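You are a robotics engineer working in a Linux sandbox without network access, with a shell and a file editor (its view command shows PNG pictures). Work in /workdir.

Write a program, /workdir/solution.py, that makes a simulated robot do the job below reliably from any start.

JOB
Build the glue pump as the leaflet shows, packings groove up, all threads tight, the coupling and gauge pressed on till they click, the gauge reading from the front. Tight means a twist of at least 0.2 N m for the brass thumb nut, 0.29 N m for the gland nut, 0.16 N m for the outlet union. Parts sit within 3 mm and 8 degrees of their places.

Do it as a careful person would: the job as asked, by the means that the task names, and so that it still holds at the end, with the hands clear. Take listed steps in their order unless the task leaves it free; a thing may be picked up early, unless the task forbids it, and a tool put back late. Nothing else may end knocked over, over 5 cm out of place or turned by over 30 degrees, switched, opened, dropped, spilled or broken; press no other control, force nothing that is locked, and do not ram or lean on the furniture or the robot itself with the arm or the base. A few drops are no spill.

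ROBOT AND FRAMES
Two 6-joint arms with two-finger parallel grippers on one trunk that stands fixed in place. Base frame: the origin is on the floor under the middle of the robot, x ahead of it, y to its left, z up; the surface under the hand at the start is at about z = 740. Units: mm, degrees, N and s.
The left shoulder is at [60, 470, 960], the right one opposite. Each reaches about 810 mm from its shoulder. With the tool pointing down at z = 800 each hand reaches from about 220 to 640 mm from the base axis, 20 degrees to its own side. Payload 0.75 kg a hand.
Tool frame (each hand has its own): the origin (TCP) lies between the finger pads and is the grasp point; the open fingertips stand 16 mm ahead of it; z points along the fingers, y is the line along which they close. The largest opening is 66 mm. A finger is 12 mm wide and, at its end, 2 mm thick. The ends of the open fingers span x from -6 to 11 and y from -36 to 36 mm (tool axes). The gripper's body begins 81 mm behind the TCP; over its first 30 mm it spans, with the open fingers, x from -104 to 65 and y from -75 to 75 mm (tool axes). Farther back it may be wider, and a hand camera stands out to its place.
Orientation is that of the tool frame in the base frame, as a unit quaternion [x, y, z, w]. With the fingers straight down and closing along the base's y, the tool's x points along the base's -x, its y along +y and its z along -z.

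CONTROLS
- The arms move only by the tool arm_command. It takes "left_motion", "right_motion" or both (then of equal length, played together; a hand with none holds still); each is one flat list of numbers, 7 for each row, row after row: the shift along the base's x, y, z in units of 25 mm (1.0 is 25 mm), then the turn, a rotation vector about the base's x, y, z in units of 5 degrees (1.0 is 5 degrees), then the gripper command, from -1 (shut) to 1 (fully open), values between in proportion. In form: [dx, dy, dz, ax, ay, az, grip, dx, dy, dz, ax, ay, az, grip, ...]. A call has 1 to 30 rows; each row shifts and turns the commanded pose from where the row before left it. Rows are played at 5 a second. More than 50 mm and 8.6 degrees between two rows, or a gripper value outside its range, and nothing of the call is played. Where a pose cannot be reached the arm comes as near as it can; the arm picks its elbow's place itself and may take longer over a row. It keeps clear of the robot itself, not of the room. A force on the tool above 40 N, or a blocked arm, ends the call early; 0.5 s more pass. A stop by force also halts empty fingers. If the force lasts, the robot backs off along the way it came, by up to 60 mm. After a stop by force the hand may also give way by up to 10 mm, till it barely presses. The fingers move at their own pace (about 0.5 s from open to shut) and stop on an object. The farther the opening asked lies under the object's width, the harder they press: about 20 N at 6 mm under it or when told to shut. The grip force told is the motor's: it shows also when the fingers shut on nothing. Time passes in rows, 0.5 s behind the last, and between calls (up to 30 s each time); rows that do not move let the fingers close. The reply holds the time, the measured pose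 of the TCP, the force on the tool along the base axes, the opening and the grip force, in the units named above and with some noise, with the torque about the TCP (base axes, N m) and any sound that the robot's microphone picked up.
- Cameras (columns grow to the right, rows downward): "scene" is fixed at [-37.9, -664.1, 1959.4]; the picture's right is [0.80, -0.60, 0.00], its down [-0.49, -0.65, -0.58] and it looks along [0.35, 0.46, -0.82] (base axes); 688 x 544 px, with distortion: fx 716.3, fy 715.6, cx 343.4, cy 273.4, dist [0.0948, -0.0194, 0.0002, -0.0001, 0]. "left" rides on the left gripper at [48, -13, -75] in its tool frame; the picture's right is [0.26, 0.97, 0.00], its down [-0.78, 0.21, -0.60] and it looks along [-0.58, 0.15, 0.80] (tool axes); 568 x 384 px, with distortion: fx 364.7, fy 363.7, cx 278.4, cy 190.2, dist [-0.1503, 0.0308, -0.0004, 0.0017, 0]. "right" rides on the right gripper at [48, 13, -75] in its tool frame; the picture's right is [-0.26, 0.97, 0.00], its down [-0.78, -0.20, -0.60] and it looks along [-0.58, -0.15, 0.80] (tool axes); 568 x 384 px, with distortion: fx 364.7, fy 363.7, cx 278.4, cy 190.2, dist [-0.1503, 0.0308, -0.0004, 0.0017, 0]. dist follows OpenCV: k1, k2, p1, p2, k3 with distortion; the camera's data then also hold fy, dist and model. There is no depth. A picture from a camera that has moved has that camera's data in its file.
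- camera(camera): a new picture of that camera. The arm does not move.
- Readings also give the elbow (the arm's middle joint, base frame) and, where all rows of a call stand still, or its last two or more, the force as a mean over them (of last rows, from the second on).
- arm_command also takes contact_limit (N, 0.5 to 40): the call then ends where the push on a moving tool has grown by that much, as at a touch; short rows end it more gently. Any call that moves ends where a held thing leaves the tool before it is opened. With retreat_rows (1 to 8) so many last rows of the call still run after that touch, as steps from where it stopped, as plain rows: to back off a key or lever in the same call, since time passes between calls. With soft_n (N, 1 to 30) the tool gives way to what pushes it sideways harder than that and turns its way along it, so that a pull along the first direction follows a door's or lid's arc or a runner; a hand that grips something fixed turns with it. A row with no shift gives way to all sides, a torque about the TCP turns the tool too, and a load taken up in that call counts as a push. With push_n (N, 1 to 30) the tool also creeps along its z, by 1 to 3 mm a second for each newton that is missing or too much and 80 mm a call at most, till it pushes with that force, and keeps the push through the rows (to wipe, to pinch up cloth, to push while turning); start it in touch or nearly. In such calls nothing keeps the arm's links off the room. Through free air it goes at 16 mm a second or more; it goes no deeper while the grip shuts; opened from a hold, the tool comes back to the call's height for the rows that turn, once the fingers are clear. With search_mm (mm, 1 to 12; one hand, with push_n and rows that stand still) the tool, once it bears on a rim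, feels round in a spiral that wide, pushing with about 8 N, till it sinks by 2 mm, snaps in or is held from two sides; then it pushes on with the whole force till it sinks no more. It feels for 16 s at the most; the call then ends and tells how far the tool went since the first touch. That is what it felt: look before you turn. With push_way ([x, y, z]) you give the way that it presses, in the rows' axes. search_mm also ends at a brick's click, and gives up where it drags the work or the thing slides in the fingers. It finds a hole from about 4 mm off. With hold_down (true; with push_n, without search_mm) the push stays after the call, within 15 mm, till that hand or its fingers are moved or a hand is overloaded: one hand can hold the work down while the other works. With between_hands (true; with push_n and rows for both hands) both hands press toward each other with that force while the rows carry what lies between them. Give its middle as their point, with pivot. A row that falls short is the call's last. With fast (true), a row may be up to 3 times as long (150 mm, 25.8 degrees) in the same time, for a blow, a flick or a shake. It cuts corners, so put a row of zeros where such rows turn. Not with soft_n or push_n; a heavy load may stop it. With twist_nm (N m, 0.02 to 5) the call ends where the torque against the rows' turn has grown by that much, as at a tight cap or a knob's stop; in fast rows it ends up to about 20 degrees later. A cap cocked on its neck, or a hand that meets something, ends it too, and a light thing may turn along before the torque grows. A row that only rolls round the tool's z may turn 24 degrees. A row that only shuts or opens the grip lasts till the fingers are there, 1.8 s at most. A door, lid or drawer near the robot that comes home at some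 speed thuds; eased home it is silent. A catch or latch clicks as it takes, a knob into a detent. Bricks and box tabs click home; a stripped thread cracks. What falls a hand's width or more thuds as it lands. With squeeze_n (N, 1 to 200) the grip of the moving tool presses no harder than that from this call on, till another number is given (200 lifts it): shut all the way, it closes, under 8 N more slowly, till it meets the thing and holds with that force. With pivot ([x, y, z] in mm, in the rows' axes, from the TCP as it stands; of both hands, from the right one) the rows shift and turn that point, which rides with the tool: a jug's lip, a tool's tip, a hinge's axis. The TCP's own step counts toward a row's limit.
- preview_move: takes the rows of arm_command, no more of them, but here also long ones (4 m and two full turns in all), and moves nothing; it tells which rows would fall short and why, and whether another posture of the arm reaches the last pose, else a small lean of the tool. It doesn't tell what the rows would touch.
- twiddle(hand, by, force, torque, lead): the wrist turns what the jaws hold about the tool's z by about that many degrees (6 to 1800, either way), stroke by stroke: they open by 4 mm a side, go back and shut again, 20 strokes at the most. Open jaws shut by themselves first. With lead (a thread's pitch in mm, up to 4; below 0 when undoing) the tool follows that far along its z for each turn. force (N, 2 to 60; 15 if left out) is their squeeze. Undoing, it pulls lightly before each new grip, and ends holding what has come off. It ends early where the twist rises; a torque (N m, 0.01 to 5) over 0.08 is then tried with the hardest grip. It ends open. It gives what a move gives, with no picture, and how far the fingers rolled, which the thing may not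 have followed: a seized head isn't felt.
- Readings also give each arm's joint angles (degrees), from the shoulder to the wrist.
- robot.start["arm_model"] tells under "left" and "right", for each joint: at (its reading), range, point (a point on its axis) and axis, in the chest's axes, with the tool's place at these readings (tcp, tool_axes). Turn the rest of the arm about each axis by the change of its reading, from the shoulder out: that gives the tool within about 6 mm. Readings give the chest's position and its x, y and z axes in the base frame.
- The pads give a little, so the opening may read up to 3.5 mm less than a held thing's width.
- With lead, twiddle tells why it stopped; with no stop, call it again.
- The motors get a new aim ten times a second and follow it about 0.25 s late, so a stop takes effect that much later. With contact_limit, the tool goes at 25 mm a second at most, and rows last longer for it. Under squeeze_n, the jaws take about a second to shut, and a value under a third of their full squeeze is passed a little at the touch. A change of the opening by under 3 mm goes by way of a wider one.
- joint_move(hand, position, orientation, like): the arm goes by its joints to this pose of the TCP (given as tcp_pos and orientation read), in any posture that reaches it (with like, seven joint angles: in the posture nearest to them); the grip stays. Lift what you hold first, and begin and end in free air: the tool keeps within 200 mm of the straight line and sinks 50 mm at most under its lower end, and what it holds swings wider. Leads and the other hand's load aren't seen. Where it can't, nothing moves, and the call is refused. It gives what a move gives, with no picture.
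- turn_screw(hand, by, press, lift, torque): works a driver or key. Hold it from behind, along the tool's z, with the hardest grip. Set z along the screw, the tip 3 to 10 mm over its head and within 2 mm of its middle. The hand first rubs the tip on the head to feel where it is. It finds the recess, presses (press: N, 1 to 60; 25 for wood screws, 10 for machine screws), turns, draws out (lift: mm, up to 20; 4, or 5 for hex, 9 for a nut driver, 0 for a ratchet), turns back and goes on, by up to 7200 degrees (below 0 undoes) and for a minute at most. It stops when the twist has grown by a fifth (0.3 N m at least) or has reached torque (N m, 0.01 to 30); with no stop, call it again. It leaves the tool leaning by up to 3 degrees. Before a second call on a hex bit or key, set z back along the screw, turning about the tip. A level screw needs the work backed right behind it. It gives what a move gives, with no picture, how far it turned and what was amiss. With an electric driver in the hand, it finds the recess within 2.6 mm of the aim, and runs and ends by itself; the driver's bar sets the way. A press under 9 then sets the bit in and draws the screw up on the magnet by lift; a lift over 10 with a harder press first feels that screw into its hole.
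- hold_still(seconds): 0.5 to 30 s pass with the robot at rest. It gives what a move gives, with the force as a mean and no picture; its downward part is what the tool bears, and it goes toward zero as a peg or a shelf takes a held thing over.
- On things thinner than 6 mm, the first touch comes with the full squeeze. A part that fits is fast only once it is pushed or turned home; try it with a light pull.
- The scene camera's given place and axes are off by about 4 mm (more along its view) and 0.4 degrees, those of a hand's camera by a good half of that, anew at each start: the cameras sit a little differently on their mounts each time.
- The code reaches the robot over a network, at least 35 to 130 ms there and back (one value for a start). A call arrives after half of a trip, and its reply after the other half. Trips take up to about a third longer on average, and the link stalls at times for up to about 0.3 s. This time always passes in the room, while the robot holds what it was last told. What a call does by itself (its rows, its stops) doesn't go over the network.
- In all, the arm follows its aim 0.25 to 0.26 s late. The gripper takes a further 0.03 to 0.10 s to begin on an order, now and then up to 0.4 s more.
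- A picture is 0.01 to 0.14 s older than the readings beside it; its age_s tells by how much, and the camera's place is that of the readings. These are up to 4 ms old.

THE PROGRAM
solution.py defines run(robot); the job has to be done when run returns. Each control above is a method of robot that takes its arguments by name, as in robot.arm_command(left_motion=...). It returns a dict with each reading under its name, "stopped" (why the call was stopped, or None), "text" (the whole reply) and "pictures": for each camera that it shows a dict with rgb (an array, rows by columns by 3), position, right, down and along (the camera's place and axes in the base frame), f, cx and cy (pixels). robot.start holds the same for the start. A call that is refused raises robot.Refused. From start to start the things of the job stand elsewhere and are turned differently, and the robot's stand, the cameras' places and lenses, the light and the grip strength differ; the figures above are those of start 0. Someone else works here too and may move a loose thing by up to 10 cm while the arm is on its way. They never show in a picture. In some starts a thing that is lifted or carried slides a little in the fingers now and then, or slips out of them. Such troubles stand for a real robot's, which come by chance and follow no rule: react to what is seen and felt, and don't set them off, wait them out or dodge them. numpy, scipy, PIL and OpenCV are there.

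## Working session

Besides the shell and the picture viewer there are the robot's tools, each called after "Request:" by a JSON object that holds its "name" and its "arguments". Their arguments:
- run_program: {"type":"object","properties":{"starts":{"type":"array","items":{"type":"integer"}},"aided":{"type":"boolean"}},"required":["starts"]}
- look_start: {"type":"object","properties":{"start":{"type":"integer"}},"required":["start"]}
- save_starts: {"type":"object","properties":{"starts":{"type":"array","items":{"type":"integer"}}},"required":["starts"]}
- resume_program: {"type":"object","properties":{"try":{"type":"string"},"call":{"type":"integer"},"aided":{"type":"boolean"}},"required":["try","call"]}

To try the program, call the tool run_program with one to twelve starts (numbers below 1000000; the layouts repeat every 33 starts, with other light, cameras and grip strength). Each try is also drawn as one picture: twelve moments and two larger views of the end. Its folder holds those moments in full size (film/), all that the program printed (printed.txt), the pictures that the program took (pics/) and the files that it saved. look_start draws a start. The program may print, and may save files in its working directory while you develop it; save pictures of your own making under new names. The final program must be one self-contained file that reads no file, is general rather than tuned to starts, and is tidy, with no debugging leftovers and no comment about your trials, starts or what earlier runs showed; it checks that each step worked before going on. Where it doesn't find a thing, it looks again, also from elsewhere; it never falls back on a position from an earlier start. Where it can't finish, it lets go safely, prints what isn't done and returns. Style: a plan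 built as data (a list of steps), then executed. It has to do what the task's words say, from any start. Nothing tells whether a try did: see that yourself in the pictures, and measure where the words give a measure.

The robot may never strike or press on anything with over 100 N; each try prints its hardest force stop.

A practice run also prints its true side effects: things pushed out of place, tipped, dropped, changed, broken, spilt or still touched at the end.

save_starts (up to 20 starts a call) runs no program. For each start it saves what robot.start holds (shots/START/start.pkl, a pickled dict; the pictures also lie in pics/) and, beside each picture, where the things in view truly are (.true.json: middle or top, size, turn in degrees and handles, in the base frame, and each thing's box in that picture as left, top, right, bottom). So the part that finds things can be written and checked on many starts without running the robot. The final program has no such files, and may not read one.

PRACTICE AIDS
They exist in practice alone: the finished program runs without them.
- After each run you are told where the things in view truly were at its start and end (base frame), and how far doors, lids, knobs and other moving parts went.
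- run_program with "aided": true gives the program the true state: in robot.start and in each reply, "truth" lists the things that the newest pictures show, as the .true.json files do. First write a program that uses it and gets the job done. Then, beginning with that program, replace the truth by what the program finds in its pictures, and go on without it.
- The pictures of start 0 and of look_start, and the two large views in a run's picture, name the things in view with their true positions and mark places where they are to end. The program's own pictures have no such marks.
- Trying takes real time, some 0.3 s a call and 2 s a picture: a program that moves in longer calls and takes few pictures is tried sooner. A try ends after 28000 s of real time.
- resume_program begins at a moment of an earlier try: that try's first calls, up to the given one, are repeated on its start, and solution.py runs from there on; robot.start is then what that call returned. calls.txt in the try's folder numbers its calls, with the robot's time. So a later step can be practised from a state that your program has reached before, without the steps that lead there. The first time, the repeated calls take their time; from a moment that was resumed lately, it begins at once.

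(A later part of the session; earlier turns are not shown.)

```bash
cd /workdir; cat src/e_hands.py
```

```text
from d_world import *
from collections import namedtuple
from itertools import islice, product


# ------------------------------------------------------------------ looking, picking and placing

SURVEY = [(460, 140, 990, -75, 15), (425, 205, 1010, -110, -20), (275, 210, 1005, -75, -15), (270, 110, 1000, -15, -15),
          (290, 390, 1025, -20, -20), (325, 405, 955, 75, -10), (500, 400, 990, 70, -15), (385, 460, 1000, 25, -10),
          (510, 480, 1000, -45, -15), (520, 310, 1005, -15, 15)]
PARK = (310, 420, 1040, -15, 0)
TIPS = 16.0
STRIDE = 10
BEARINGS = np.arange(0, 360, STRIDE)
LEANS = (0, 8, -12, 15, 22, 29, 36, 43, 50, 57)
KNOCKED, FALLEN = 160, 180


def into_body(arm, joints):
    """How far each point of the hand lies behind, and below, the edge of the room that the robot keeps round its body."""
    position, axes, _ = arm.forward(joints)
    x, y, z = (position + hand_points(WIDEST, arm.side) @ axes.T).T
    return np.array([183 - x, np.where(abs(abs(y) - 470) < 130, 940, 840) - z])


class Grip:
    """How an upright part is held: its width there, and the fingertips' height above its underside."""

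    def __init__(self, width, height, spare=14.0, squeeze=200, x=3.5, y=0.0):
        self.width, self.height, self.open, self.squeeze = width, height, min(width + spare, WIDEST), squeeze
        self.x, self.y = x, y

    def snug(self):
        """The same grip with the fingers barely open, as they are when the part is put in its place."""
        return Grip(self.width, self.height, 3, self.squeeze, self.x, self.y)

    def holds(self, opening):
        return max(self.width - 4, 2) < opening < self.width + 2.5

    def tool_at(self, body, axes):
        """Where the tool stands with the lowest corner of its tips at the grip's height."""
        lean = -axes[2, 0]
        return body.base + (self.height + 4.7 * abs(lean) - 4.5 * lean ** 2) * UP - axes @ [self.x + 4.5 * lean, self.y, TIPS]


class TurningGrip(Grip):
    """How a part that has fallen over is held: across its axis, at that height on it."""

    def tool_at(self, body, axes):
        tips = body.point(0, 0, self.height) + 3 * axes[:, 2]
        tips[2] = max(tips[2], TABLE + 1.5 + 4.7 * abs(axes[2, 0]))
        return tips - axes @ [4.4, 0, TIPS]


GRIPS = {SEAT: Grip(30, 10.5), LARGE_BALL: Grip(19, 6), CAGE: Grip(37, 22), CYLINDER: Grip(44, 66.5),
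         GASKET: Grip(4.8, 3.5, squeeze=6, x=4.4, y=25), PISTON: Grip(12, 80), CASTING: Grip(36, 26), NUT: Grip(27, 6.5),
         RING: Grip(26, 2), BLUE: Grip(26, 2), WHITE: Grip(26, 2), GLAND: Grip(46, 9), COUPLING: Grip(22, 8),
         SMALL_BALL: Grip(14, 4), UNION: Grip(30, 18.5), GAUGE: Grip(44, 18)}
TURNING_GRIPS = {kind: TurningGrip(grip.width, kind.height / 2) for kind, grip in GRIPS.items()}
TURNING_GRIPS.update({CAGE: TurningGrip(37, 6), CYLINDER: TurningGrip(47.5, 38, 18), PISTON: TurningGrip(12, 36), NUT: TurningGrip(27, 10),
                      COUPLING: TurningGrip(22, 10), UNION: TurningGrip(30, 17), GAUGE: TurningGrip(44, 21)})

# take, put: the tool's axes at both ends. where: the part as it is to be put.
Move = namedtuple("Move", "arm grip take put where")
# part: as it stood when it was taken. held: the same in the tool's frame.
Load = namedtuple("Load", "move part held")


class Hands:
    """The two arms at the table."""

    def __init__(self, robot):
        self.robot, self.heard = robot, []
        self.arms = [Arm(robot, name, self.heard) for name in ("left", "right")]
        self.world = World(self.arms)
        self.active, self.load, self.views, self.mirages = None, None, {}, []
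        self.failures, self.setbacks = 0, []

    def look(self, arm):
        reply = self.robot.camera(camera=arm.name)
        arm.listen(reply)
        self.views[arm] = View(arm, reply["pictures"][arm.name])
        return self.views[arm]

    @staticmethod
    def listed_pose(arm, x, y, z, bearing, lean):
        return np.array([x, arm.side * y, z], float), hand_axes(arm.side * bearing, lean)

    def survey(self):
        """Looks over the whole table, and once more from other places if a part is missing."""
        views, sightings = [], []
        for arm in self.arms:
            arm.regain_aim()
        self.arms[1].go(self.arms[1].swing(*self.listed_pose(self.arms[1], *PARK)))
        for shift in (0, 0, 0, 0, 0), (-15, 35, -25, 22, -3):
            for arm in self.arms:
                for pose in SURVEY:
                    try:
                        arm.go(arm.swing(*self.listed_pose(arm, *np.add(pose, shift))), rest=2)
                    except Stopped:
                        arm.regain_aim()
                    views.append(self.look(arm))
                    sightings += sightings_in(views[-1], [*LOOSE, FOOT])
                arm.go(arm.swing(*self.listed_pose(arm, *PARK)))
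            if self.world.take_stock(views, sightings):
                break
        note("survey", views=len(views), found=len(self.world.parts), wall=self.world.wall)
        if not self.world.pump:
            raise Impasse("the pump foot was not found")

    def bodies(self, but=None):
        return [body for body in self.world.parts if body is not but]

    # ---------------------------------------------------------- getting about

    def hull(self, arm, opening):
        """Points over the hand and what it holds, in the tool's frame."""
        points = hand_points(round(opening), arm.side)
        if not self.load:
            return points
        held = self.load.held
        rims = np.vstack([[x, y, z] + radius * CIRCLE for x, y, radius, top in held.kind.columns() for z in (0, top)])
        return np.vstack([points, held.base + rims @ held.axes.T])

    def park(self):
        if self.active:
            self.travel(self.active, *self.listed_pose(self.active, *PARK), WIDEST)
            self.active = None

    def travel(self, arm, position, axes, opening=None, rest=1):
        """Goes up, across and down again. A load is carried no higher than it has to be."""
        if arm is not self.active:
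            self.park()
        self.active = arm
        points, pillars = self.hull(arm, max(arm.opening, opening or 0)), pillars_of(self.bodies())

        def clear_height(joints):
            hull, (behind, below) = arm.hull(joints, points), into_body(arm, joints)
            aside, over = gaps_between(hull, pillars, 22, 1e3)
            return arm.truly(joints)[0][2] + max(TABLE + 32 - hull[:, 2].min(), 20 - over[aside < 22].min(initial=1e3),
                                                 below[behind > 2].max(initial=-1e3) + 5)

        (at, turned), height = arm.pose(), clear_height(arm.joints)
        if at[2] < height - 8:
            arm.go(arm.line(arm.within_reach(np.r_[at[:2], height], turned), turned, 25), rest=0, learn=False)
        arm.regain_aim()
        arm.grip = arm.grip if opening is None else opening
        track = self.track(arm, position, axes, points)
        poses = [arm.truly(joints)[:2] for joints in track]
        along = np.cumsum([0] + [norm((b[0] - a[0])[:2]) + norm(turn_between(a[1], b[1])) for a, b in zip(poses, poses[1:])])
        heights, levels = np.array([clear_height(joints) for joints in track]), np.array([at[2] for at, _ in poses])
        if self.load:
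            levels[1:-1] = TABLE
        else:
            levels = np.maximum(levels, np.minimum(levels + np.minimum(along, along[-1] - along) / 2, TABLE + 145))
        heights = (np.maximum(heights, levels) - 1.2 * np.maximum(abs(along - along[:, None]) - 20, 0)).max(1)
        path = [arm.solve(arm.within_reach(np.r_[at[:2], height], turned), turned, joints)
                for (at, turned), height, joints in zip(poses, heights, track)]
        arm.go(path[int(heights[0] < levels[0] + 8):] + arm.line(position, axes, 25, path[-1]), rest)

    def track(self, arm, position, axes, points):
        """Motor angles for the way across: direct, or else drawn back from the wall and the leaflet."""
        track = [arm.joints] + arm.swing(position, axes)
        room = [self.world.room(arm.hull(joints, points)) for joints in track]
        if min(room) < min(room[0], room[-1], 33) - 3:
            (at, turned), limits = arm.pose(), np.array([450, self.world.wall - 150, 2000])
            track = [arm.joints] + arm.line(np.minimum(at, limits), turned, 38)
            track += arm.swing(np.minimum(position, limits), axes, track[-1])
            track += arm.line(position, axes, 38, track[-1])
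        return track

    # ---------------------------------------------------------- choosing a hold

    def misgivings(self, arm, position, axes, radius):
        """A penalty for poses like those in which the present step has failed before."""
        return sum((45 * np.exp(-(norm(turn_between(axes, turned)) / 30) ** 2) + 12 * (abs(lean_of(axes) - lean_of(turned)) < 4))
                   * np.exp(-(norm((position - at)[:2]) / radius) ** 2) for other, at, turned in self.setbacks if other is arm)

    def awkwardness(self, arm, lean, body, grip, bodies, bearings, rise=40.0):
        """For each of the bearings, what speaks against holding the body so; 100 is too much."""
        points, costs = hand_points(round(grip.open), arm.side), np.full(len(bearings), 1000.0)
        pillars = pillars_of(bodies)
        pillars = pillars[norm(pillars[:, :2] - body.base[:2], axis=1) > 4]
        for index, bearing in enumerate(bearings):
            axes = hand_axes(bearing, lean)
            position = grip.tool_at(body, axes)
            wrist = position - WRIST * axes[:, 2] - arm.shoulder
            stretch = max(norm(wrist), norm(wrist + rise * UP))
            if stretch < REACH + 13 and norm(wrist[:2]) > 130:
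                try:
                    joints = arm.solve(position, axes)
                except Trouble:
                    continue
                margin = np.minimum(joints - arm.limits[:, 0], arm.limits[:, 1] - joints)
                costs[index] = (max(stretch - 530, 0) ** 2 / 100 + max(stretch - 578, 0) ** 2 / 2 + (np.maximum(25 - margin, 0) ** 2).sum() / 4
                                + max(28 - joints[4], 0) ** 2 / 3 + max(into_body(arm, joints).min(0).max() + 6, 0) ** 2
                                + abs(joints[5]) / 50 + abs(joints[3]) / 10 + self.misgivings(arm, position, axes, 70)
                                + self.world.crowding(arm.hull(joints, points), pillars))
        return costs

    def best_hold(self, grip, body, bodies):
        """The handiest way to hold a round body: (cost, arm, the tool's axes)."""
        choices = []
        for lean in LEANS:
            if all(cost > lean ** 2 / 40 for cost, _, _ in choices):
                for arm in self.arms:
                    costs = self.awkwardness(arm, lean, body, grip, bodies, BEARINGS, 25) + lean ** 2 / 40 + 8 * (arm is not self.active)
                    choices.append((costs.min(), arm, hand_axes(BEARINGS[costs.argmin()], lean)))
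        return min(choices, key=lambda choice: choice[0])

    @staticmethod
    def best_leg(kind, take, put):
        """The cheapest pair of bearings that leaves the part turned as wanted: (cost, to take, to put)."""
        total = take[:, None] + put + 1e4 * ((BEARINGS[:, None] - BEARINGS) % (kind.period or STRIDE) != 0)
        first, second = np.unravel_index(total.argmin(), total.shape)
        return total.min(), BEARINGS[first], BEARINGS[second]

    def plan_move(self, part, goal, rise):
        """How to bring an upright part to goal, or first to a free spot from which that is easier."""
        kind, grip, bodies = part.kind, GRIPS[part.kind], self.bodies(part)
        take, put, choices = {}, {}, []
        for lean in LEANS:
            if choices and min(choice[0][0] for choice in choices) < min(lean ** 2 / 30, lean ** 2 / 125 + 25):
                break
            for way in ((arm, lean) for arm in self.arms):
                take[way] = self.awkwardness(*way, part, grip, bodies, part.heading() + BEARINGS) + lean ** 2 / 125
                put[way] = self.awkwardness(*way, goal, grip.snug(), bodies, goal.heading() + BEARINGS, rise)
                put[way] += lean ** 2 / 40 + max(lean - 30, 0) ** 2 / 3
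                choices.append((self.best_leg(kind, take[way], put[way]), way, goal))
        leg, way, where = min(choices, key=lambda choice: choice[0])
        least = leg[0] - 25
        for leans in product((-90, 22, 36), repeat=2):
            giver, taker = (min(costs, key=lambda way: costs[way].min() + 1e4 * (way[1] < lean)) for costs, lean in zip((take, put), leans))
            if take[giver].min() + put[taker].min() + 30 * (max(leans) > 0) > least:
                continue
            for spot in self.world.free_spots(part, 35, giver, taker):
                down, up = (self.awkwardness(*way, Body(kind, spot), grip, bodies, BEARINGS) for way in (giver, taker))
                for steps in range(len(BEARINGS) if kind.period else 1):
                    first = self.best_leg(kind, take[giver], np.roll(down, -steps))
                    total = first[0] + self.best_leg(kind, np.roll(up, -steps), put[taker])[0] + taker[1] ** 2 / 125
                    if total < least:
                        least, leg, way, where = total, first, giver, Body(kind, spot, spin(BEARINGS[steps]))
        note("plan", kind=kind.name, arm=way[0].name, lean=way[1], cost=leg[0], relay=None if where is goal else where.base)
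        if leg[0] > 900:
            raise Trouble(f"no hand can move the {kind.name} to its place")
        nearby = where.heading() + leg[2] + np.array([0] if kind.period else [0, -3, 3, -6, 6])
        bearing = nearby[self.awkwardness(*way, where, grip.snug(), bodies, nearby, rise).argmin()]
        return Move(way[0], grip, hand_axes(part.heading() + leg[1], way[1]), hand_axes(bearing, way[1]), where)

    def plan_turn(self, part):
        """How to bring a part that has fallen over nearer to standing: the hand leans one way to take it, the other to put it."""
        kind, grip, bodies, choices = part.kind, TURNING_GRIPS[part.kind], self.bodies(part), []

        def costs(arm, side, change, body, headings):
            return self.awkwardness(arm, 7 + side * change / 2, body, grip, bodies, headings + 90 - 90 * side)

        headings = BEARINGS if part.tilt() > 160 else np.array([part.heading()])
        for arm, rest in product(self.arms, kind.rests()):
            change = np.clip(part.tilt() - rest[0], 0, 92)
            takes = {side: costs(arm, side, -change, part, headings) for side in (1, -1)}
            if not -10 < part.tilt() - rest[0] < 105 or rest[0] > 160 or min(map(min, takes.values())) > 500:
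                continue
            for spot in self.world.free_spots(part, 60, (arm, 0)):
                body, onward = resting(kind, rest, 0, spot), 0
                if rest[0]:
                    onward = 30 + np.min([costs(*way, -min(rest[0], 92), body, BEARINGS) for way in product(self.arms, (1, -1))], 0)
                for side, take in takes.items():
< truncated lines 268-270 >
...hoices.append((take.min() + put.min(), Move(arm, grip, hand_axes(first + back, 7 - side * change / 2),
                                    hand_axes(second + back, 7 + side * change / 2), resting(kind, rest, second, spot))))
        cost, move = min(choices, key=lambda choice: choice[0], default=(1e4, None))
        note("turn", kind=kind.name, cost=cost, tilt=part.tilt(), to=move and (move.arm.name, round(move.where.tilt()), move.where.base, round(move.take[2, 0], 2)))
        if cost > 800:
            raise Trouble(f"no hand can stand the {kind.name} up again")
        return move

    # ---------------------------------------------------------- looking closely

    def look_from(self, arm, poses, body, worth, onward=None):
        """Takes a picture of the body from the best of these (position, axes, merit) that has a clear way onward.

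        worth rates what each would show.
        """
        opening = arm.opening if self.load else WIDEST
        view, points = self.views[arm].imagined(arm.joints, opening), self.hull(arm, opening)
        pillars, choices = pillars_of(self.bodies(body) + [body]), []
        near = [other for other in self.bodies(body) if norm((other.base - body.base)[:2]) < other.kind.radius + other.kind.height]
        for wanted, axes, merit in poses:
            position = arm.within_reach(wanted, axes, REACH - 10)
            try:
                joints = arm.solve(position, axes)
            except Trouble:
                continue
            held = [self.in_world(self.load.held, position, axes)] if self.load else []
            margin = np.minimum(joints - arm.limits[:, 0], arm.limits[:, 1] - joints).min()
            hull, shifts = arm.hull(joints, points), [0] if onward is None else np.outer([0, 0.35, 0.7], onward - position)
            choices.append((merit * worth(view.imagined(joints, opening), near + held) - 4 * max(10 - margin, 0) ** 2
                            - self.misgivings(arm, position, axes, 20) / 2
                            - max(self.world.crowding(hull + shift, pillars) for shift in shifts) - max(20 - joints[4], 0) ** 2
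                            - max(into_body(arm, joints).min(0).max() + 4, 0) ** 2, position, axes))
        if not choices:
            raise Trouble(f"the {arm.name} hand cannot look at the {body.kind.name}")
        self.travel(arm, *max(choices, key=lambda choice: choice[0])[1:], None if self.load else WIDEST, rest=2)
        return self.look(arm)

    def look_at(self, arm, body, axes):
        """Takes a close, steep picture of the body, if that can be with the tool turned like these axes."""
        spot, turns = np.r_[body.middle()[:2], body.columns()[:, 3].max()], [(axes, 1)]
        if lean_of(axes) > 12 or norm((spot - arm.shoulder)[:2]) > 560:
            outward = heading(spot - arm.shoulder)
            turns += [(hand_axes(bearing_of(axes)), 0.9)]
            turns += [(hand_axes(outward, lean) @ spin(roll), 0.75) for lean in (20, 42) for roll in (-150, 0, 150)]
        poses = [(spot + turned @ [max(22, body.kind.radius) + x, y, -z], turned, merit * (1 - np.hypot(x, y) / 150))
                 for turned, merit in turns for x in (-20, 0, 20) for y in (-20, 0, 20) for z in (50, 75, 105, 140)]

        def worth(view, others):
            sight = view.eye - spot
            return 700 * view.edges(body, others, 8)[3] * max(sight[2], 0) ** 1.5 / norm(sight) ** 2

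        return self.look_from(arm, poses, body, worth)

    def vantages(self, spot):
        """Places from which to look for something near that spot, and then anywhere."""
        arm = min(self.arms, key=lambda arm: norm(spot - arm.shoulder))
        for swerve, back, height in (0, 70, 980), (-70, 110, 990), (70, 110, 990), (0, 190, 1010), (0, 0, 1000):
            axes = hand_axes(heading(spot - arm.shoulder) + swerve, -12)
            position = np.r_[np.clip(spot[:2] + back * axes[:2, 0], [260, -600], [500, self.world.wall - 140]), height]
            yield arm, arm.within_reach(position, axes, REACH - 15), axes
        for arm in sorted(self.arms, key=lambda other: other is not arm):
            for pose in SURVEY:
                yield arm, *self.listed_pose(arm, *pose)

    def find_pump(self):
        """Finds the pump anew from above, for it may have been shifted."""
        pump = self.world.pump
        for vantage in islice(self.vantages(pump.point(*PLATE_MIDDLE)), 1, 5):
            self.travel(*vantage, WIDEST, rest=2)
            view, stood = self.look(vantage[0]), Body(pump.kind, [*pump.base[:2], TABLE], pump.axes)
            plate = view.plate_near(stood)
            seen = view.best_fit([stood] + [plate.turned(by * UP, plate.base) for by in range(-4, 5, 2)], self.bodies(pump), reach=10)
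            note("refind", view, seen, moved=seen.base - pump.base, yaw=wrap(seen.heading() - pump.heading()))
            if seen.support > 0.35 and seen.evidence > 15:
                pump.base, pump.axes = seen.base, spin(seen.heading())
                return

    def search_for(self, kind, spot, unrest):
        """Finds a part that is no longer where it was, however it lies."""
        for vantage in self.vantages(spot):
            self.travel(*vantage, WIDEST, rest=2)
            view = self.look(vantage[0])
            found = [self.world.lying_at(view, kind, stray, self.bodies(), 8 + kind.height / 4, max(unrest, KNOCKED))
                     for stray in self.world.strays(view)]
            found = [body for body in found if view.has_colour(body)]
            found += [self.world.lying_at(view, kind, Body(kind, sighting.place()).middle(), self.bodies(), 4, 0)
                      for sighting in sightings_in(view, [*LOOSE, FOOT])
                      if sighting.kind is kind and sighting.merit > 0.15 and not sighting.belongs_to(self.bodies())]
            note("search", view, *found, ev=[round(body.evidence) for body in found])
            taken = [(at, 10) for at in self.mirages] + [(body.middle(), 0.8 * (body.kind.face[2] + kind.face[2])) for body in self.bodies()]
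            found = [body for body in found if (body.support > 0.45 or body.evidence > 35) and body.shown > 0.6
                     and all(norm(body.middle() - at) > gap for at, gap in taken) and self.world.room(body.base[None]) > 3]
            if found:
                part = max(found, key=lambda body: body.evidence * (1 + 0.3 * (body.tilt() < 25)))
                part.unrest = max(unrest, KNOCKED * (part.tilt() > 25))
                if part.tilt() < 25:
                    self.world.find_heading(part, [view])
                self.world.parts.append(part)
                return part
        doubtful, self.mirages = self.mirages, []
        raise (Trouble if doubtful else Impasse)(f"the {kind.name} was not found")

    def see_closely(self, arm, part, axes):
        """The part as a close picture shows it."""
        view, kind = self.look_at(arm, part, axes), part.kind
        if kind.ball:  # its shadow has an edge too, so the fit starts from all round
            shifts = [shift + height * UP for shift in (0 * UP, *4 * CIRCLE[::2], *8 * CIRCLE) for height in {0, 8 * bool(part.unrest)}]
            seen = view.best_fit([Body(kind, part.base + shift) for shift in shifts], self.bodies(part), reach=2)
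        else:
            seen = view.best_fit(part.swivelled(60), self.bodies(part), reach=8)
        if part.unrest and not (kind.ball or kind.pieces):
            lying = self.world.lying_at(view, kind, part.middle(), self.bodies(part), 10, part.unrest)
            if not 25 < lying.tilt() < 160:
                lying.axes = lying.axes @ spin((part.heading() - lying.heading()) * np.sign(lying.axes[2, 2]))
            seen = max(seen, lying, key=lambda body: body.evidence)
        if kind is GAUGE and seen.tilt() < 25:
            self.world.find_heading(seen, [view])
        note("pick", view, seen, moved=seen.base - part.base, yaw=seen.heading(), tilt=seen.tilt(), truth=lab_truth(self.robot, seen))
        return seen

    # ---------------------------------------------------------- taking and leaving

    def forget(self, part):
        """Forgets a part that is not where, or not as, it was believed to be."""
        self.world.parts.remove(part)
        self.mirages.append(part.middle())

    def fetch(self, part, goal, rise):
        """Takes the part so that it can be put at goal, first standing it up or handing it over if need be."""
        for _ in range(12):
            try:
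                move = self.plan_turn(part) if part.tilt() > 25 else self.plan_move(part, goal, rise)
            except Trouble:
                self.forget(part)
                raise
            seen = self.see_closely(move.arm, part, move.take)
            if seen.support < (0.4 if part.kind.ball else 0.28) - 0.01 * self.failures - 0.02 * min(len(self.mirages), 3):
                self.forget(part)
                part = self.search_for(part.kind, part.base, part.unrest)
                continue
            turned, tipped = wrap(seen.heading() - part.heading()), seen.tilt() - part.tilt()
            part.base, part.axes = seen.base, seen.axes
            if abs(turned) < 12 and abs(tipped) < 12:
                self.pick(part, move._replace(take=spin(turned) @ move.take))
                if move.where is goal:
                    return
                self.set_down(move.where, move.put)
        raise Trouble(f"the {part.kind.name} could not be picked up")

    def reach_round(self, arm, part, grip, axes):
        """Brings the open fingers down on both sides of the part."""
        position = grip.tool_at(part, axes)
        self.travel(arm, np.r_[position[:2], part.columns()[:, 3].max() + 11 - (axes @ [grip.x, 0, TIPS])[2]], axes, grip.open)
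        if arm.pose()[0][2] > position[2] + 50:
            arm.go(arm.line(position + 20 * UP, axes, 15))
        arm.trim(np.zeros(3), position, 0.9)
        arm.descend(np.zeros(3), position)

    @staticmethod
    def close_on(arm, part, grip):
        arm.set_grip(0, squeeze_n=grip.squeeze)
        if not grip.holds(arm.opening):
            raise Trouble(f"the fingers did not close on the {part.kind.name}")

    @staticmethod
    def open_off(arm, part, grip):
        position, axes = arm.pose()
        arm.set_grip(grip.width + 8)
        arm.lift(max(part.columns()[:, 3].max() + 12 - (position + TIPS * axes[:, 2])[2], 12), 15, learn=False)

    def pick(self, part, move):
        arm, unrest, part.unrest = move.arm, part.unrest, max(part.unrest, KNOCKED)
        self.reach_round(arm, part, move.grip, move.take)
        position, turned = arm.pose()
        self.close_on(arm, part, move.grip)
        note("grip", opening=arm.opening, force=arm.reply[arm.name + "_finger_force"], miss=position - move.grip.tool_at(part, move.take))
        part.unrest, base = unrest, (part.base - position) @ turned * [1, 0, 1] + [0, move.grip.y, 0]
        self.world.parts.remove(part)
        self.load = Load(move, part, Body(part.kind, base, turned.T @ part.axes))
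        arm.expect_new_load()
        arm.lift(32, 12)

    def turn_load(self, rise):
        """Chooses anew the side from which the held part is to be put in its place."""
        arm, grip, _, put, where = move = self.load.move
        bearings = bearing_of(put) + np.arange(0, 360, where.kind.period or STRIDE)
        costs = self.awkwardness(arm, lean_of(put), where, grip.snug(), self.bodies(), bearings, rise)
        self.load = self.load._replace(move=move._replace(put=hand_axes(bearings[costs.argmin()], lean_of(put))))

    def set_down(self, where, axes):
        arm, part, point = self.active, self.load.part, self.load.held.base
        self.travel(arm, where.base + 14 * UP - axes @ point, axes)
        arm.descend(point, where.base + 0.5 * UP)
        part.base, part.axes = where.base, where.axes
        self.world.parts.append(part)
        self.let_go()

    def put_aside(self):
        """Sets the load down on a free spot of the table, lying as it did when it was taken."""
        (arm, grip, take, _, _), part, held = self.load
        lean = np.clip(lean_of(take) + turn_between(take.T @ part.axes, held.axes)[1], min(lean_of(take), -35), max(lean_of(take), 50))
        rest = min(part.kind.rests(), key=lambda rest: abs(rest[0] - part.tilt()))
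        choices = [(cost, bearing, spot) for spot in self.world.free_spots(part, 35, (arm, lean)) for cost, bearing in
                   zip(self.awkwardness(arm, lean, resting(part.kind, rest, 0, spot), grip, self.bodies(), BEARINGS), BEARINGS)]
        if not choices:
            raise Trouble("there is no free spot on the table")
        _, bearing, spot = min(choices, key=lambda choice: choice[0])
        facing, part.unrest = part.heading() + bearing - bearing_of(take), max(part.unrest, KNOCKED)
        self.set_down(resting(part.kind, rest, facing, spot), hand_axes(bearing, lean))

    def back_off(self):
        """Opens fingers that carry nothing, and rises a little."""
        arm = self.active
        if arm:
            self.load = None if arm.is_empty() else self.load
            if arm.grip == 0 and not self.load:
                arm.set_grip(arm.opening + 10)
            arm.lift(15, 5, learn=False)

    def withdraw(self):
        """Leaves the hands empty and clear of the work."""
        for self.failures in range(3):
            try:
                if self.failures or self.load or self.active and self.active.grip == 0:
                    self.back_off()
                if self.load:
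                    self.put_aside()
                return self.park()
            except Trouble as trouble:
                print(f"While withdrawing: {trouble}")

    def let_go(self):
        (move, _, held), self.load = self.load, None
        move.arm.expect_new_load()
        self.open_off(move.arm, self.in_world(held, *move.arm.pose()), move.grip)

    @staticmethod
    def in_world(held, position, axes):
        return Body(held.kind, position + axes @ held.base, axes @ held.axes)

    def see_held(self, view):
        """Learns from the picture how the part sits in the fingers."""
        held = self.load.held
        seen = self.in_world(held, view.at, view.hand)
        if held.kind.ball:
            return seen  # it mirrors the fingers, and shows no clear edge between them
        seen = view.in_fingers(seen)
        if held.kind is GAUGE:
            seen.axes = spin(wrap(np.argmax(view.needle(seen)) - NEEDLE - seen.heading())) @ seen.axes
        base, axes = (seen.base - view.at) @ view.hand, view.hand.T @ seen.axes
        note("held", view, seen, moved=base - held.base, tilt=turn_between(held.axes, axes))
        swung = axes[:, 2] @ held.axes[:, 2] < np.cos(np.radians(20 + 3 * self.failures))
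        if seen.support > 0.33:
            held.base, held.axes = base, axes
        if swung:
            self.put_aside()
            raise Trouble("it has swung round in the fingers")
        return self.in_world(held, view.at, view.hand)
```

```bash
cd /workdir; cat src/a_arm.py
```

```text
import re

import cv2
import numpy as np
from scipy import ndimage
from scipy.spatial.transform import Rotation

TABLE = 740.0
UP = np.array([0.0, 0.0, 1.0])
DOWN = np.diag([-1.0, 1.0, -1.0])
CIRCLE = np.array([(np.cos(angle), np.sin(angle), 0) for angle in np.arange(12) * np.pi / 6])
JOINTS = [0, 1, 3, 4, 5, 6]
WRIST = 200.0
REACH = 585.0
WIDEST = 66.0
norm = np.linalg.norm


class Trouble(Exception):
    """An attempt did not work."""


class Impasse(Exception):
    """Trying again would not help."""


class Stopped(Trouble):
    """A move ended early."""


def turn(vector):
    """Rotation matrix of a rotation vector in degrees."""
    return cv2.Rodrigues(np.radians(np.asarray(vector, float)))[0]


def spin(degrees):
    return turn([0, 0, degrees])


def turn_between(before, after):
    return Rotation.from_matrix(after @ before.T).as_rotvec(degrees=True)


def heading(vector):
    return np.degrees(np.arctan2(vector[1], vector[0]))


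def wrap(degrees, period=360):
    return (degrees + period / 2) % period - period / 2


def cross(a, b):
    return a[..., [1, 2, 0]] * b[..., [2, 0, 1]] - a[..., [2, 0, 1]] * b[..., [1, 2, 0]]


def hand_axes(bearing, lean=0.0):
    """Fingers down, camera looking toward bearing, fingertips leaning that way."""
    return spin(bearing) @ turn([0, -lean, 0]) @ DOWN


def bearing_of(axes):
    return heading(axes[:, 1]) - 90


def lean_of(axes):
    return np.degrees(np.arcsin(-axes[2, 0]))


def squared(matrix):
    left, _, right = np.linalg.svd(np.array(matrix, float))
    return left @ right


def camera_axes(picture):
    return squared([picture["right"], picture["down"], picture["along"]]).T


# ------------------------------------------------------------------ the arms

class Arm:
    """Moves one hand to true poses, allowing for joint offsets and joint friction."""

    FRICTION = np.array([0.14, 1.2, 0.33, 0.15, 0.2, 0.3])
    SAG = np.array([0.0, -1.3, -0.45, 0.05, 0.1, 0.0])
    STIFFNESS = np.array([1350.0, 2300.0, 2700.0, 500.0, 750.0, 180.0])

    def __init__(self, robot, name, heard):
        self.robot, self.name, self.heard = robot, name, heard
        self.errors = np.zeros(15)  # joint offsets, camera shift, camera turn, shoulder shift
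        model, chest = robot.start["arm_model"][name], np.array(robot.start["chest position"])
        self.home = np.array(model["at"])[JOINTS]
        self.limits = np.array(model["range"])[JOINTS]
        self.points = np.array(model["point"])[JOINTS] + chest
        self.axes = np.array(model["axis"])[JOINTS]
        self.axes /= norm(self.axes, axis=1)[:, None]
        self.tool = np.array(model["tcp"]) + chest, squared(model["tool_axes"]).T
        self.shoulder, self.side = self.points[1], np.sign(self.points[1, 1])
        self.forearm = np.arange(40, 260, 25)[:, None] * np.sign(self.axes[3] @ (self.points[2] - self.points[4]))
        self.read(robot.start)
        (at, axes, _), picture = self.forward(self.joints), robot.start["pictures"][name]
        self.mount = axes.T @ (picture["position"] - at), axes.T @ camera_axes(picture)
        self.grip, self.rows = self.opening, 0
        self.sag, self.friction, self.wrist_lead = self.SAG.copy(), self.FRICTION.copy(), self.FRICTION.copy()
        self.doubt = np.array([np.diag([0.1 + 0.15 * f, 0.3 * f]) ** 2 for f in self.FRICTION])
        self.lose_aim()

    def forward(self, joints):
        """Tool position, tool axes and Jacobian (per radian) at these joint angles."""
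        rotation, shift, axes, points = np.eye(3), np.zeros(3), [], []
        for axis, point, angle in zip(self.axes, self.points, joints - self.home):
            axes.append(rotation @ axis)
            points.append(rotation @ point + shift)
            step = turn(axis * angle)
            shift = rotation @ (point - step @ point) + shift
            rotation = rotation @ step
        position, axes = rotation @ self.tool[0] + shift, np.array(axes)
        return position, rotation @ self.tool[1], np.c_[cross(axes, position - points), axes].T

    def inverse(self, position, axes, joints):
        joints = np.array(joints, float)
        for _ in range(40):
            at, turned, jacobian = self.forward(joints)
            miss = np.r_[position - at, np.radians(turn_between(turned, axes))]
            step = np.degrees(np.linalg.lstsq(jacobian, miss, rcond=None)[0])
            joints += step * min(1, 15 / (abs(step).max() + 1e-9))
            if abs(step).max() < 2e-3:
                return joints
        raise Trouble(f"the {self.name} hand does not reach {np.round(position)}")

    def read(self, reply):
        self.reply = reply
        self.read_pose = (np.array(reply[self.name + "_tcp_pos"]),
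                          Rotation.from_quat(reply[self.name + "_orientation"]).as_matrix())
        self.joints = np.array(reply[self.name + "_joint angles"])[JOINTS]
        at, _, jacobian = self.forward(self.joints)
        self.joints += np.degrees(np.linalg.pinv(jacobian[:3]) @ (self.read_pose[0] - at))
        self.opening = reply[self.name + "_opening"]
        self.listen(reply)

    def listen(self, reply):
        for sounds in re.findall(r"heard: (.*)", reply.get("text", "")):
            self.heard += re.findall(r"\w+", sounds)

    def truly(self, joints):
        position, axes, jacobian = self.forward(joints + self.errors[:6])
        return position + self.errors[12:], axes, jacobian

    def pose(self):
        """Where the tool truly is."""
        return self.truly(self.joints)[:2]

    def twist(self):
        """The twist about the upright that withstands a clockwise turn, less the last joint's friction."""
        along = self.pose()[1][:, 2]
        return (self.reply[self.name + "_wrist_torque"] @ along + self.friction[5] * self.STIFFNESS[5] / 1000) / along[2]

    def hull(self, joints, points):
        """These points of the tool, and the underside of the forearm, in the room."""
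        position, axes, jacobian = self.truly(joints)
        under = position - WRIST * axes[:, 2] + self.forearm * jacobian[3:, 3] - 32 * UP
        return np.vstack([position + points @ axes.T] + [under + side * jacobian[3:, 1] for side in (-22, 0, 22)])

    def solve(self, position, axes, near=None):
        """Motor angles that truly put the tool at this pose."""
        if near is None:
            out = position - WRIST * axes[:, 2] - self.shoulder
            roll = wrap(bearing_of(axes) - heading(out))
            near = np.array([heading(out) * self.axes[0, 2], 20, 90, 0, 65, roll * np.sign(self.axes[5, 2])])
        return self.inverse(position - self.errors[12:], axes, near + self.errors[:6]) - self.errors[:6]

    def play(self, aims, rest=0, **options):
        """Sends motor angles as rows."""
        aims = np.clip(list(aims) + [aims[-1]] * rest, self.limits[:, 0] + 1, self.limits[:, 1] - 1)
        aims = self.split(aims, 3 if options.get("fast") else 1)
        self.rows += len(aims)
        for first in range(0, len(aims), 30):
            rows, (at, turned, _) = [], self.forward(self.aim)
            for self.aim in aims[first:first + 30]:
                position, axes, _ = self.forward(self.aim)
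                rows += [*(position - at) / 25, *turn_between(turned, axes) / 5, np.clip(self.grip / 33 - 1, -1, 1)]
                at, turned = position, axes
            try:
                self.read(self.robot.arm_command(**{self.name + "_motion": [float(v) for v in rows]}, **options))
                stopped = self.reply["stopped"] or ("out of reach" in self.reply["text"] and "it fell short")
            except self.robot.Refused as refusal:
                stopped = refusal
            if stopped:
                self.lose_aim()
                raise Stopped(f"the {self.name} arm was stopped: {stopped}")
            if self.is_empty():
                raise Trouble(f"the {self.name} fingers are shut on nothing")

    def is_empty(self):
        return self.grip == 0 and self.opening < 1.2

    def lose_aim(self):
        """After a stop, the commanded pose is only roughly known."""
        self.aim, self.strain, self.way, self.sure = self.joints.copy(), np.zeros(6), np.zeros(6), False

    def regain_aim(self):
        """A move by the joints, to where the arm already is, sets the commanded pose exactly; many rows let it drift."""
        if self.sure and self.rows < 100:
            return
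        aim = self.joints + self.lead(self.joints, 0)
        position, axes, _ = self.forward(aim)
        try:
            self.read(self.robot.joint_move(hand=self.name, position=position.tolist(), like=self.reply[self.name + "_joint angles"],
                                            orientation=Rotation.from_matrix(axes).as_quat().tolist()))
            self.aim, self.way, self.sure, self.rows = aim, np.zeros(6), True, 0
        except self.robot.Refused:
            self.sure = False

    def shares(self, joints):
        """The shares of the learnt sag and friction that each joint has in this posture."""
        position, axes, _ = self.forward(joints)
        reach = norm((position - WRIST * axes[:, 2] - self.shoulder)[:2])
        return np.array([[1, reach / 470, 1, 1, 1, 1], [1, 0.36 + reach / 800, 1, 1, 1, 1]])

    def lead(self, joints, way):
        """How far the command has to lie from these angles for the joints to move that way."""
        return (self.shares(joints) * [self.sag, way * self.friction]).sum(0)

    def slack_lead(self, share):
        """The present lead, cut back to a share of what it takes to move each joint."""
        return np.clip(self.aim - self.joints, self.lead(self.joints, -share), self.lead(self.joints, share))

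    def go(self, path, rest=1, learn=True, **options):
        """Runs along motor angles, leading each joint by its friction."""
        before, last, lead, way, aims = self.joints, self.joints, self.slack_lead(0.7), np.zeros(6), []
        for joints in path:
            moving = abs(joints - last) > 0.04
            way = np.where(moving, np.sign(joints - last), way)
            last = np.where(moving, joints, last)
            lead = np.where(moving, self.lead(joints, way), lead)
            aims.append(joints + lead)
        self.way, self.strain = way, np.zeros(6)
        self.play(aims, rest, **options)
        self.doubt += np.diag([0.003, 0.002]) ** 2 * norm(self.joints[1:3] - before[1:3]) ** 2 + np.diag([2e-4, 1e-4])
        if learn and self.sure:
            self.learn_friction(way, self.joints - before)

    def learn_friction(self, way, moved):
        shares, surprises = self.shares(self.joints), self.aim - self.joints - self.lead(self.joints, way)
        for joint in np.flatnonzero(way):
            if abs(moved[joint]) > 0.06 or surprises[joint] * way[joint] > 0:
                sense, doubt = shares[:, joint] * [1, way[joint]], self.doubt[joint]
                gain = doubt @ sense / (sense @ doubt @ sense + 0.13 ** 2)
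                self.sag[joint] += gain[0] * np.clip(surprises[joint], -1, 1)
                self.friction[joint] += gain[1] * np.clip(surprises[joint], -1, 1)
                doubt -= np.outer(gain, sense @ doubt)
        self.friction = np.clip(self.friction, 0.3 * self.FRICTION, 2.5 * self.FRICTION)

    def relax(self):
        """Stops pressing, without moving."""
        self.way, self.strain = np.zeros(6), np.zeros(6)
        self.play([self.joints + self.slack_lead(0.5)])

    def split(self, aims, stride):
        """Adds rows between aims that lie too far apart for one row."""
        rows, last = [], self.aim
        for aim in aims:
            (at, turned, _), (position, axes, _) = self.forward(last), self.forward(aim)
            count = int(max(norm(position - at) / 46, norm(turn_between(turned, axes)) / 8.2) / stride) + 1
            rows += list(np.linspace(last, aim, count + 1)[1:])
            last = aim
        return rows

    def line(self, position, axes, step=30.0, start=None):
        """Motor angles along a straight line that slows toward its end."""
        path = [self.joints if start is None else start]
        at, turned, _ = self.truly(path[0])
        rotation = turn_between(turned, axes)
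        count = int(max(norm(position - at) / step, norm(rotation) / 6)) + 1
        shares = np.linspace(0, 1, count + 1)[1:]
        if norm(position - at) > 8:
            shares = np.r_[shares[:-1], 1 - 0.3 / count, 1]
        for share in shares:
            path.append(self.solve(at + share * (position - at), turn(share * rotation) @ turned, path[-1]))
        return path[1:]

    def swing(self, position, axes, start=None):
        """Motor angles for a long move at height, around the shoulder."""
        start = self.joints if start is None else start
        at, goal = self.truly(start)[0], self.solve(position, axes)
        count = int(max(norm(position - at) / 38, abs(goal - start).max() / 7)) + 1
        path = []
        for share in np.r_[np.linspace(0, 1, count + 1)[1:-1], 1 - 0.3 / count]:
            joints = start + share * (goal - start)
            point, turned, _ = self.truly(joints)
            point[2] = at[2] + share * (position[2] - at[2])
            path.append(self.solve(self.within_reach(point, turned), turned, joints))
        return path + [goal]

    def within_reach(self, position, axes, reach=REACH):
        """The position, drawn toward the shoulder as far as the arm's length asks."""
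        out = position - WRIST * axes[:, 2] - self.shoulder
        spare = np.sqrt(max(reach ** 2 - out[2] ** 2, 0)) / norm(out[:2])
        return position - np.r_[out[:2], 0] * max(1 - spare, 0)

    def rates(self, point):
        """Where a point of the tool is, and how it moves for each degree of each joint."""
        position, axes, jacobian = self.truly(self.joints)
        return position + axes @ point, np.radians(jacobian[:3] + cross(jacobian[3:].T, axes @ point).T)

    def above(self, point, goal, height):
        """From where the shoulder alone would lower a point of the tool by that height onto goal."""
        rates = self.rates(point)[1][:, 1]
        return goal + rates * height / rates[2]

    def trim(self, point, goal, tolerance, arc=False):
        """Brings a point of the tool over goal, or onto the shoulder's arc through it.

        The joints stick and slip, so the wrist takes a run-up and tries till it comes to rest well.
        """
        for _ in range(8):
            at, rates = self.rates(point)
            miss = (self.above(point, goal, arc * (at - goal)[2]) - at)[:2]
            step = np.linalg.solve(rates[:2, 3:5], miss)
            off = abs(step) * norm(rates[:2, 3:5], axis=0) > tolerance
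            if not off.any():
                break
            if norm(miss) > 5:
                position, axes = self.pose()
                self.go(self.line(position + [*miss, 0], axes))
                continue
            way, target = np.r_[0, 0, 0, -1.0 * off, 0], self.joints + np.r_[0, 0, 0, step, 0]
            aim = np.where(way, target + self.lead(target, 0) + way * self.wrist_lead, self.aim)
            self.play([aim - way * share for share in (1.7, 1.7, 0.8, 0.2, 0)])
            self.way = np.where(way, way, self.way)
            self.wrist_lead += 0.5 * way * np.clip(target - self.joints, -0.5, 0.5)
        note("trim", tries=_, miss=miss)

    def nudge(self, step, rows):
        """A short move, in which joints that go on their way keep the lead that they were seen to need."""
        way = np.sign(step) * (abs(step) > 0.05)
        first = self.joints + np.where((way == 0) | (way == self.way), self.aim - self.joints, self.lead(self.joints, way))
        self.way = np.where(way, way, self.way)
        self.play(np.linspace(first, first + step * abs(way), rows + 1)[1:], 1)

    def descend(self, point, goal):
        """Lowers a point of the tool onto goal with shoulder and wrist, or till it rests on something."""
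        owed = 0.0
        for _ in range(5):
            at, rates = self.rates(point)
            drop = at[2] - goal[2]
            short = min(drop / 2, 0.08 * drop * (drop > 5) + 4 * (self.way[1] * rates[2, 1] >= 0))
            if drop < 0.6 or owed > 9:
                break
            step = np.zeros(6)
            step[[1, 3, 4]] = np.linalg.solve(rates[:, [1, 3, 4]], goal + short * UP - at)
            self.nudge(step, int(drop / 5) + 2)
            owed += self.rates(point)[0][2] - goal[2] - short
        note("descend", tries=_, owed=owed, miss=self.rates(point)[0] - goal)
        if owed > 9:
            self.relax()

    def sink(self, depth, point):
        """Lowers a point of the tool with the shoulder alone, so that the wrist holds still if it meets something."""
        self.nudge(np.eye(6)[1] * -depth / self.rates(point)[1][2, 1], int(depth / 2.5) + 1)

    def correction(self, point, goal, most):
        """The turns of the wrist, so many degrees at the most, that bring a point of the tool over goal."""
        at, rates = self.rates(point)
        return np.clip(np.linalg.solve(rates[:2, 3:5], (goal - at)[:2]), -most, most)

    def wiggle(self, point, goal, width, roll=0.0):
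        """Lets a point of the tool circle round goal and roll to and fro, widening and narrowing again; both in degrees."""
        centre = self.aim.copy()
        centre[3:] = (self.joints + self.strain + self.sag)[3:] + [*self.correction(point, goal, 1), 0]
        shares = np.r_[np.linspace(0.35, 1, 15), np.linspace(0.9, 0, 9)]
        angles = np.arange(len(shares)) * np.pi / 3.5
        sway = shares * [width * np.cos(angles), width * np.sin(angles), roll * np.sin(0.6 * angles)]
        self.way[3:] = 0
        self.play(centre + sway.T @ np.eye(6)[3:])

    def push(self, point, goal, force):
        """Presses straight down with that force, while the wrist keeps a point of the tool over goal."""
        strain = self.forward(self.joints)[2][2] * -force / self.STIFFNESS
        aim = self.aim + strain - self.strain
        aim[1:3] = (self.joints + strain + self.lead(self.joints, np.eye(6)[1] * np.sign(strain)))[1:3]
        aim[3:5] += 0.8 * self.correction(point, goal, 0.4)
        self.strain = strain
        self.play(np.linspace(self.aim, aim, 3)[1:], 1)

    def lift(self, height, step=30.0, **options):
        position, axes = self.pose()
        self.go(self.line(self.within_reach(position + height * UP, axes, REACH + 10), axes, step), **options)

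    def set_grip(self, opening, **options):
        self.grip = min(opening, WIDEST)
        self.play([self.aim], **options)

    def expect_new_load(self):
        self.doubt[1:3, 0, 0] += 0.06
```

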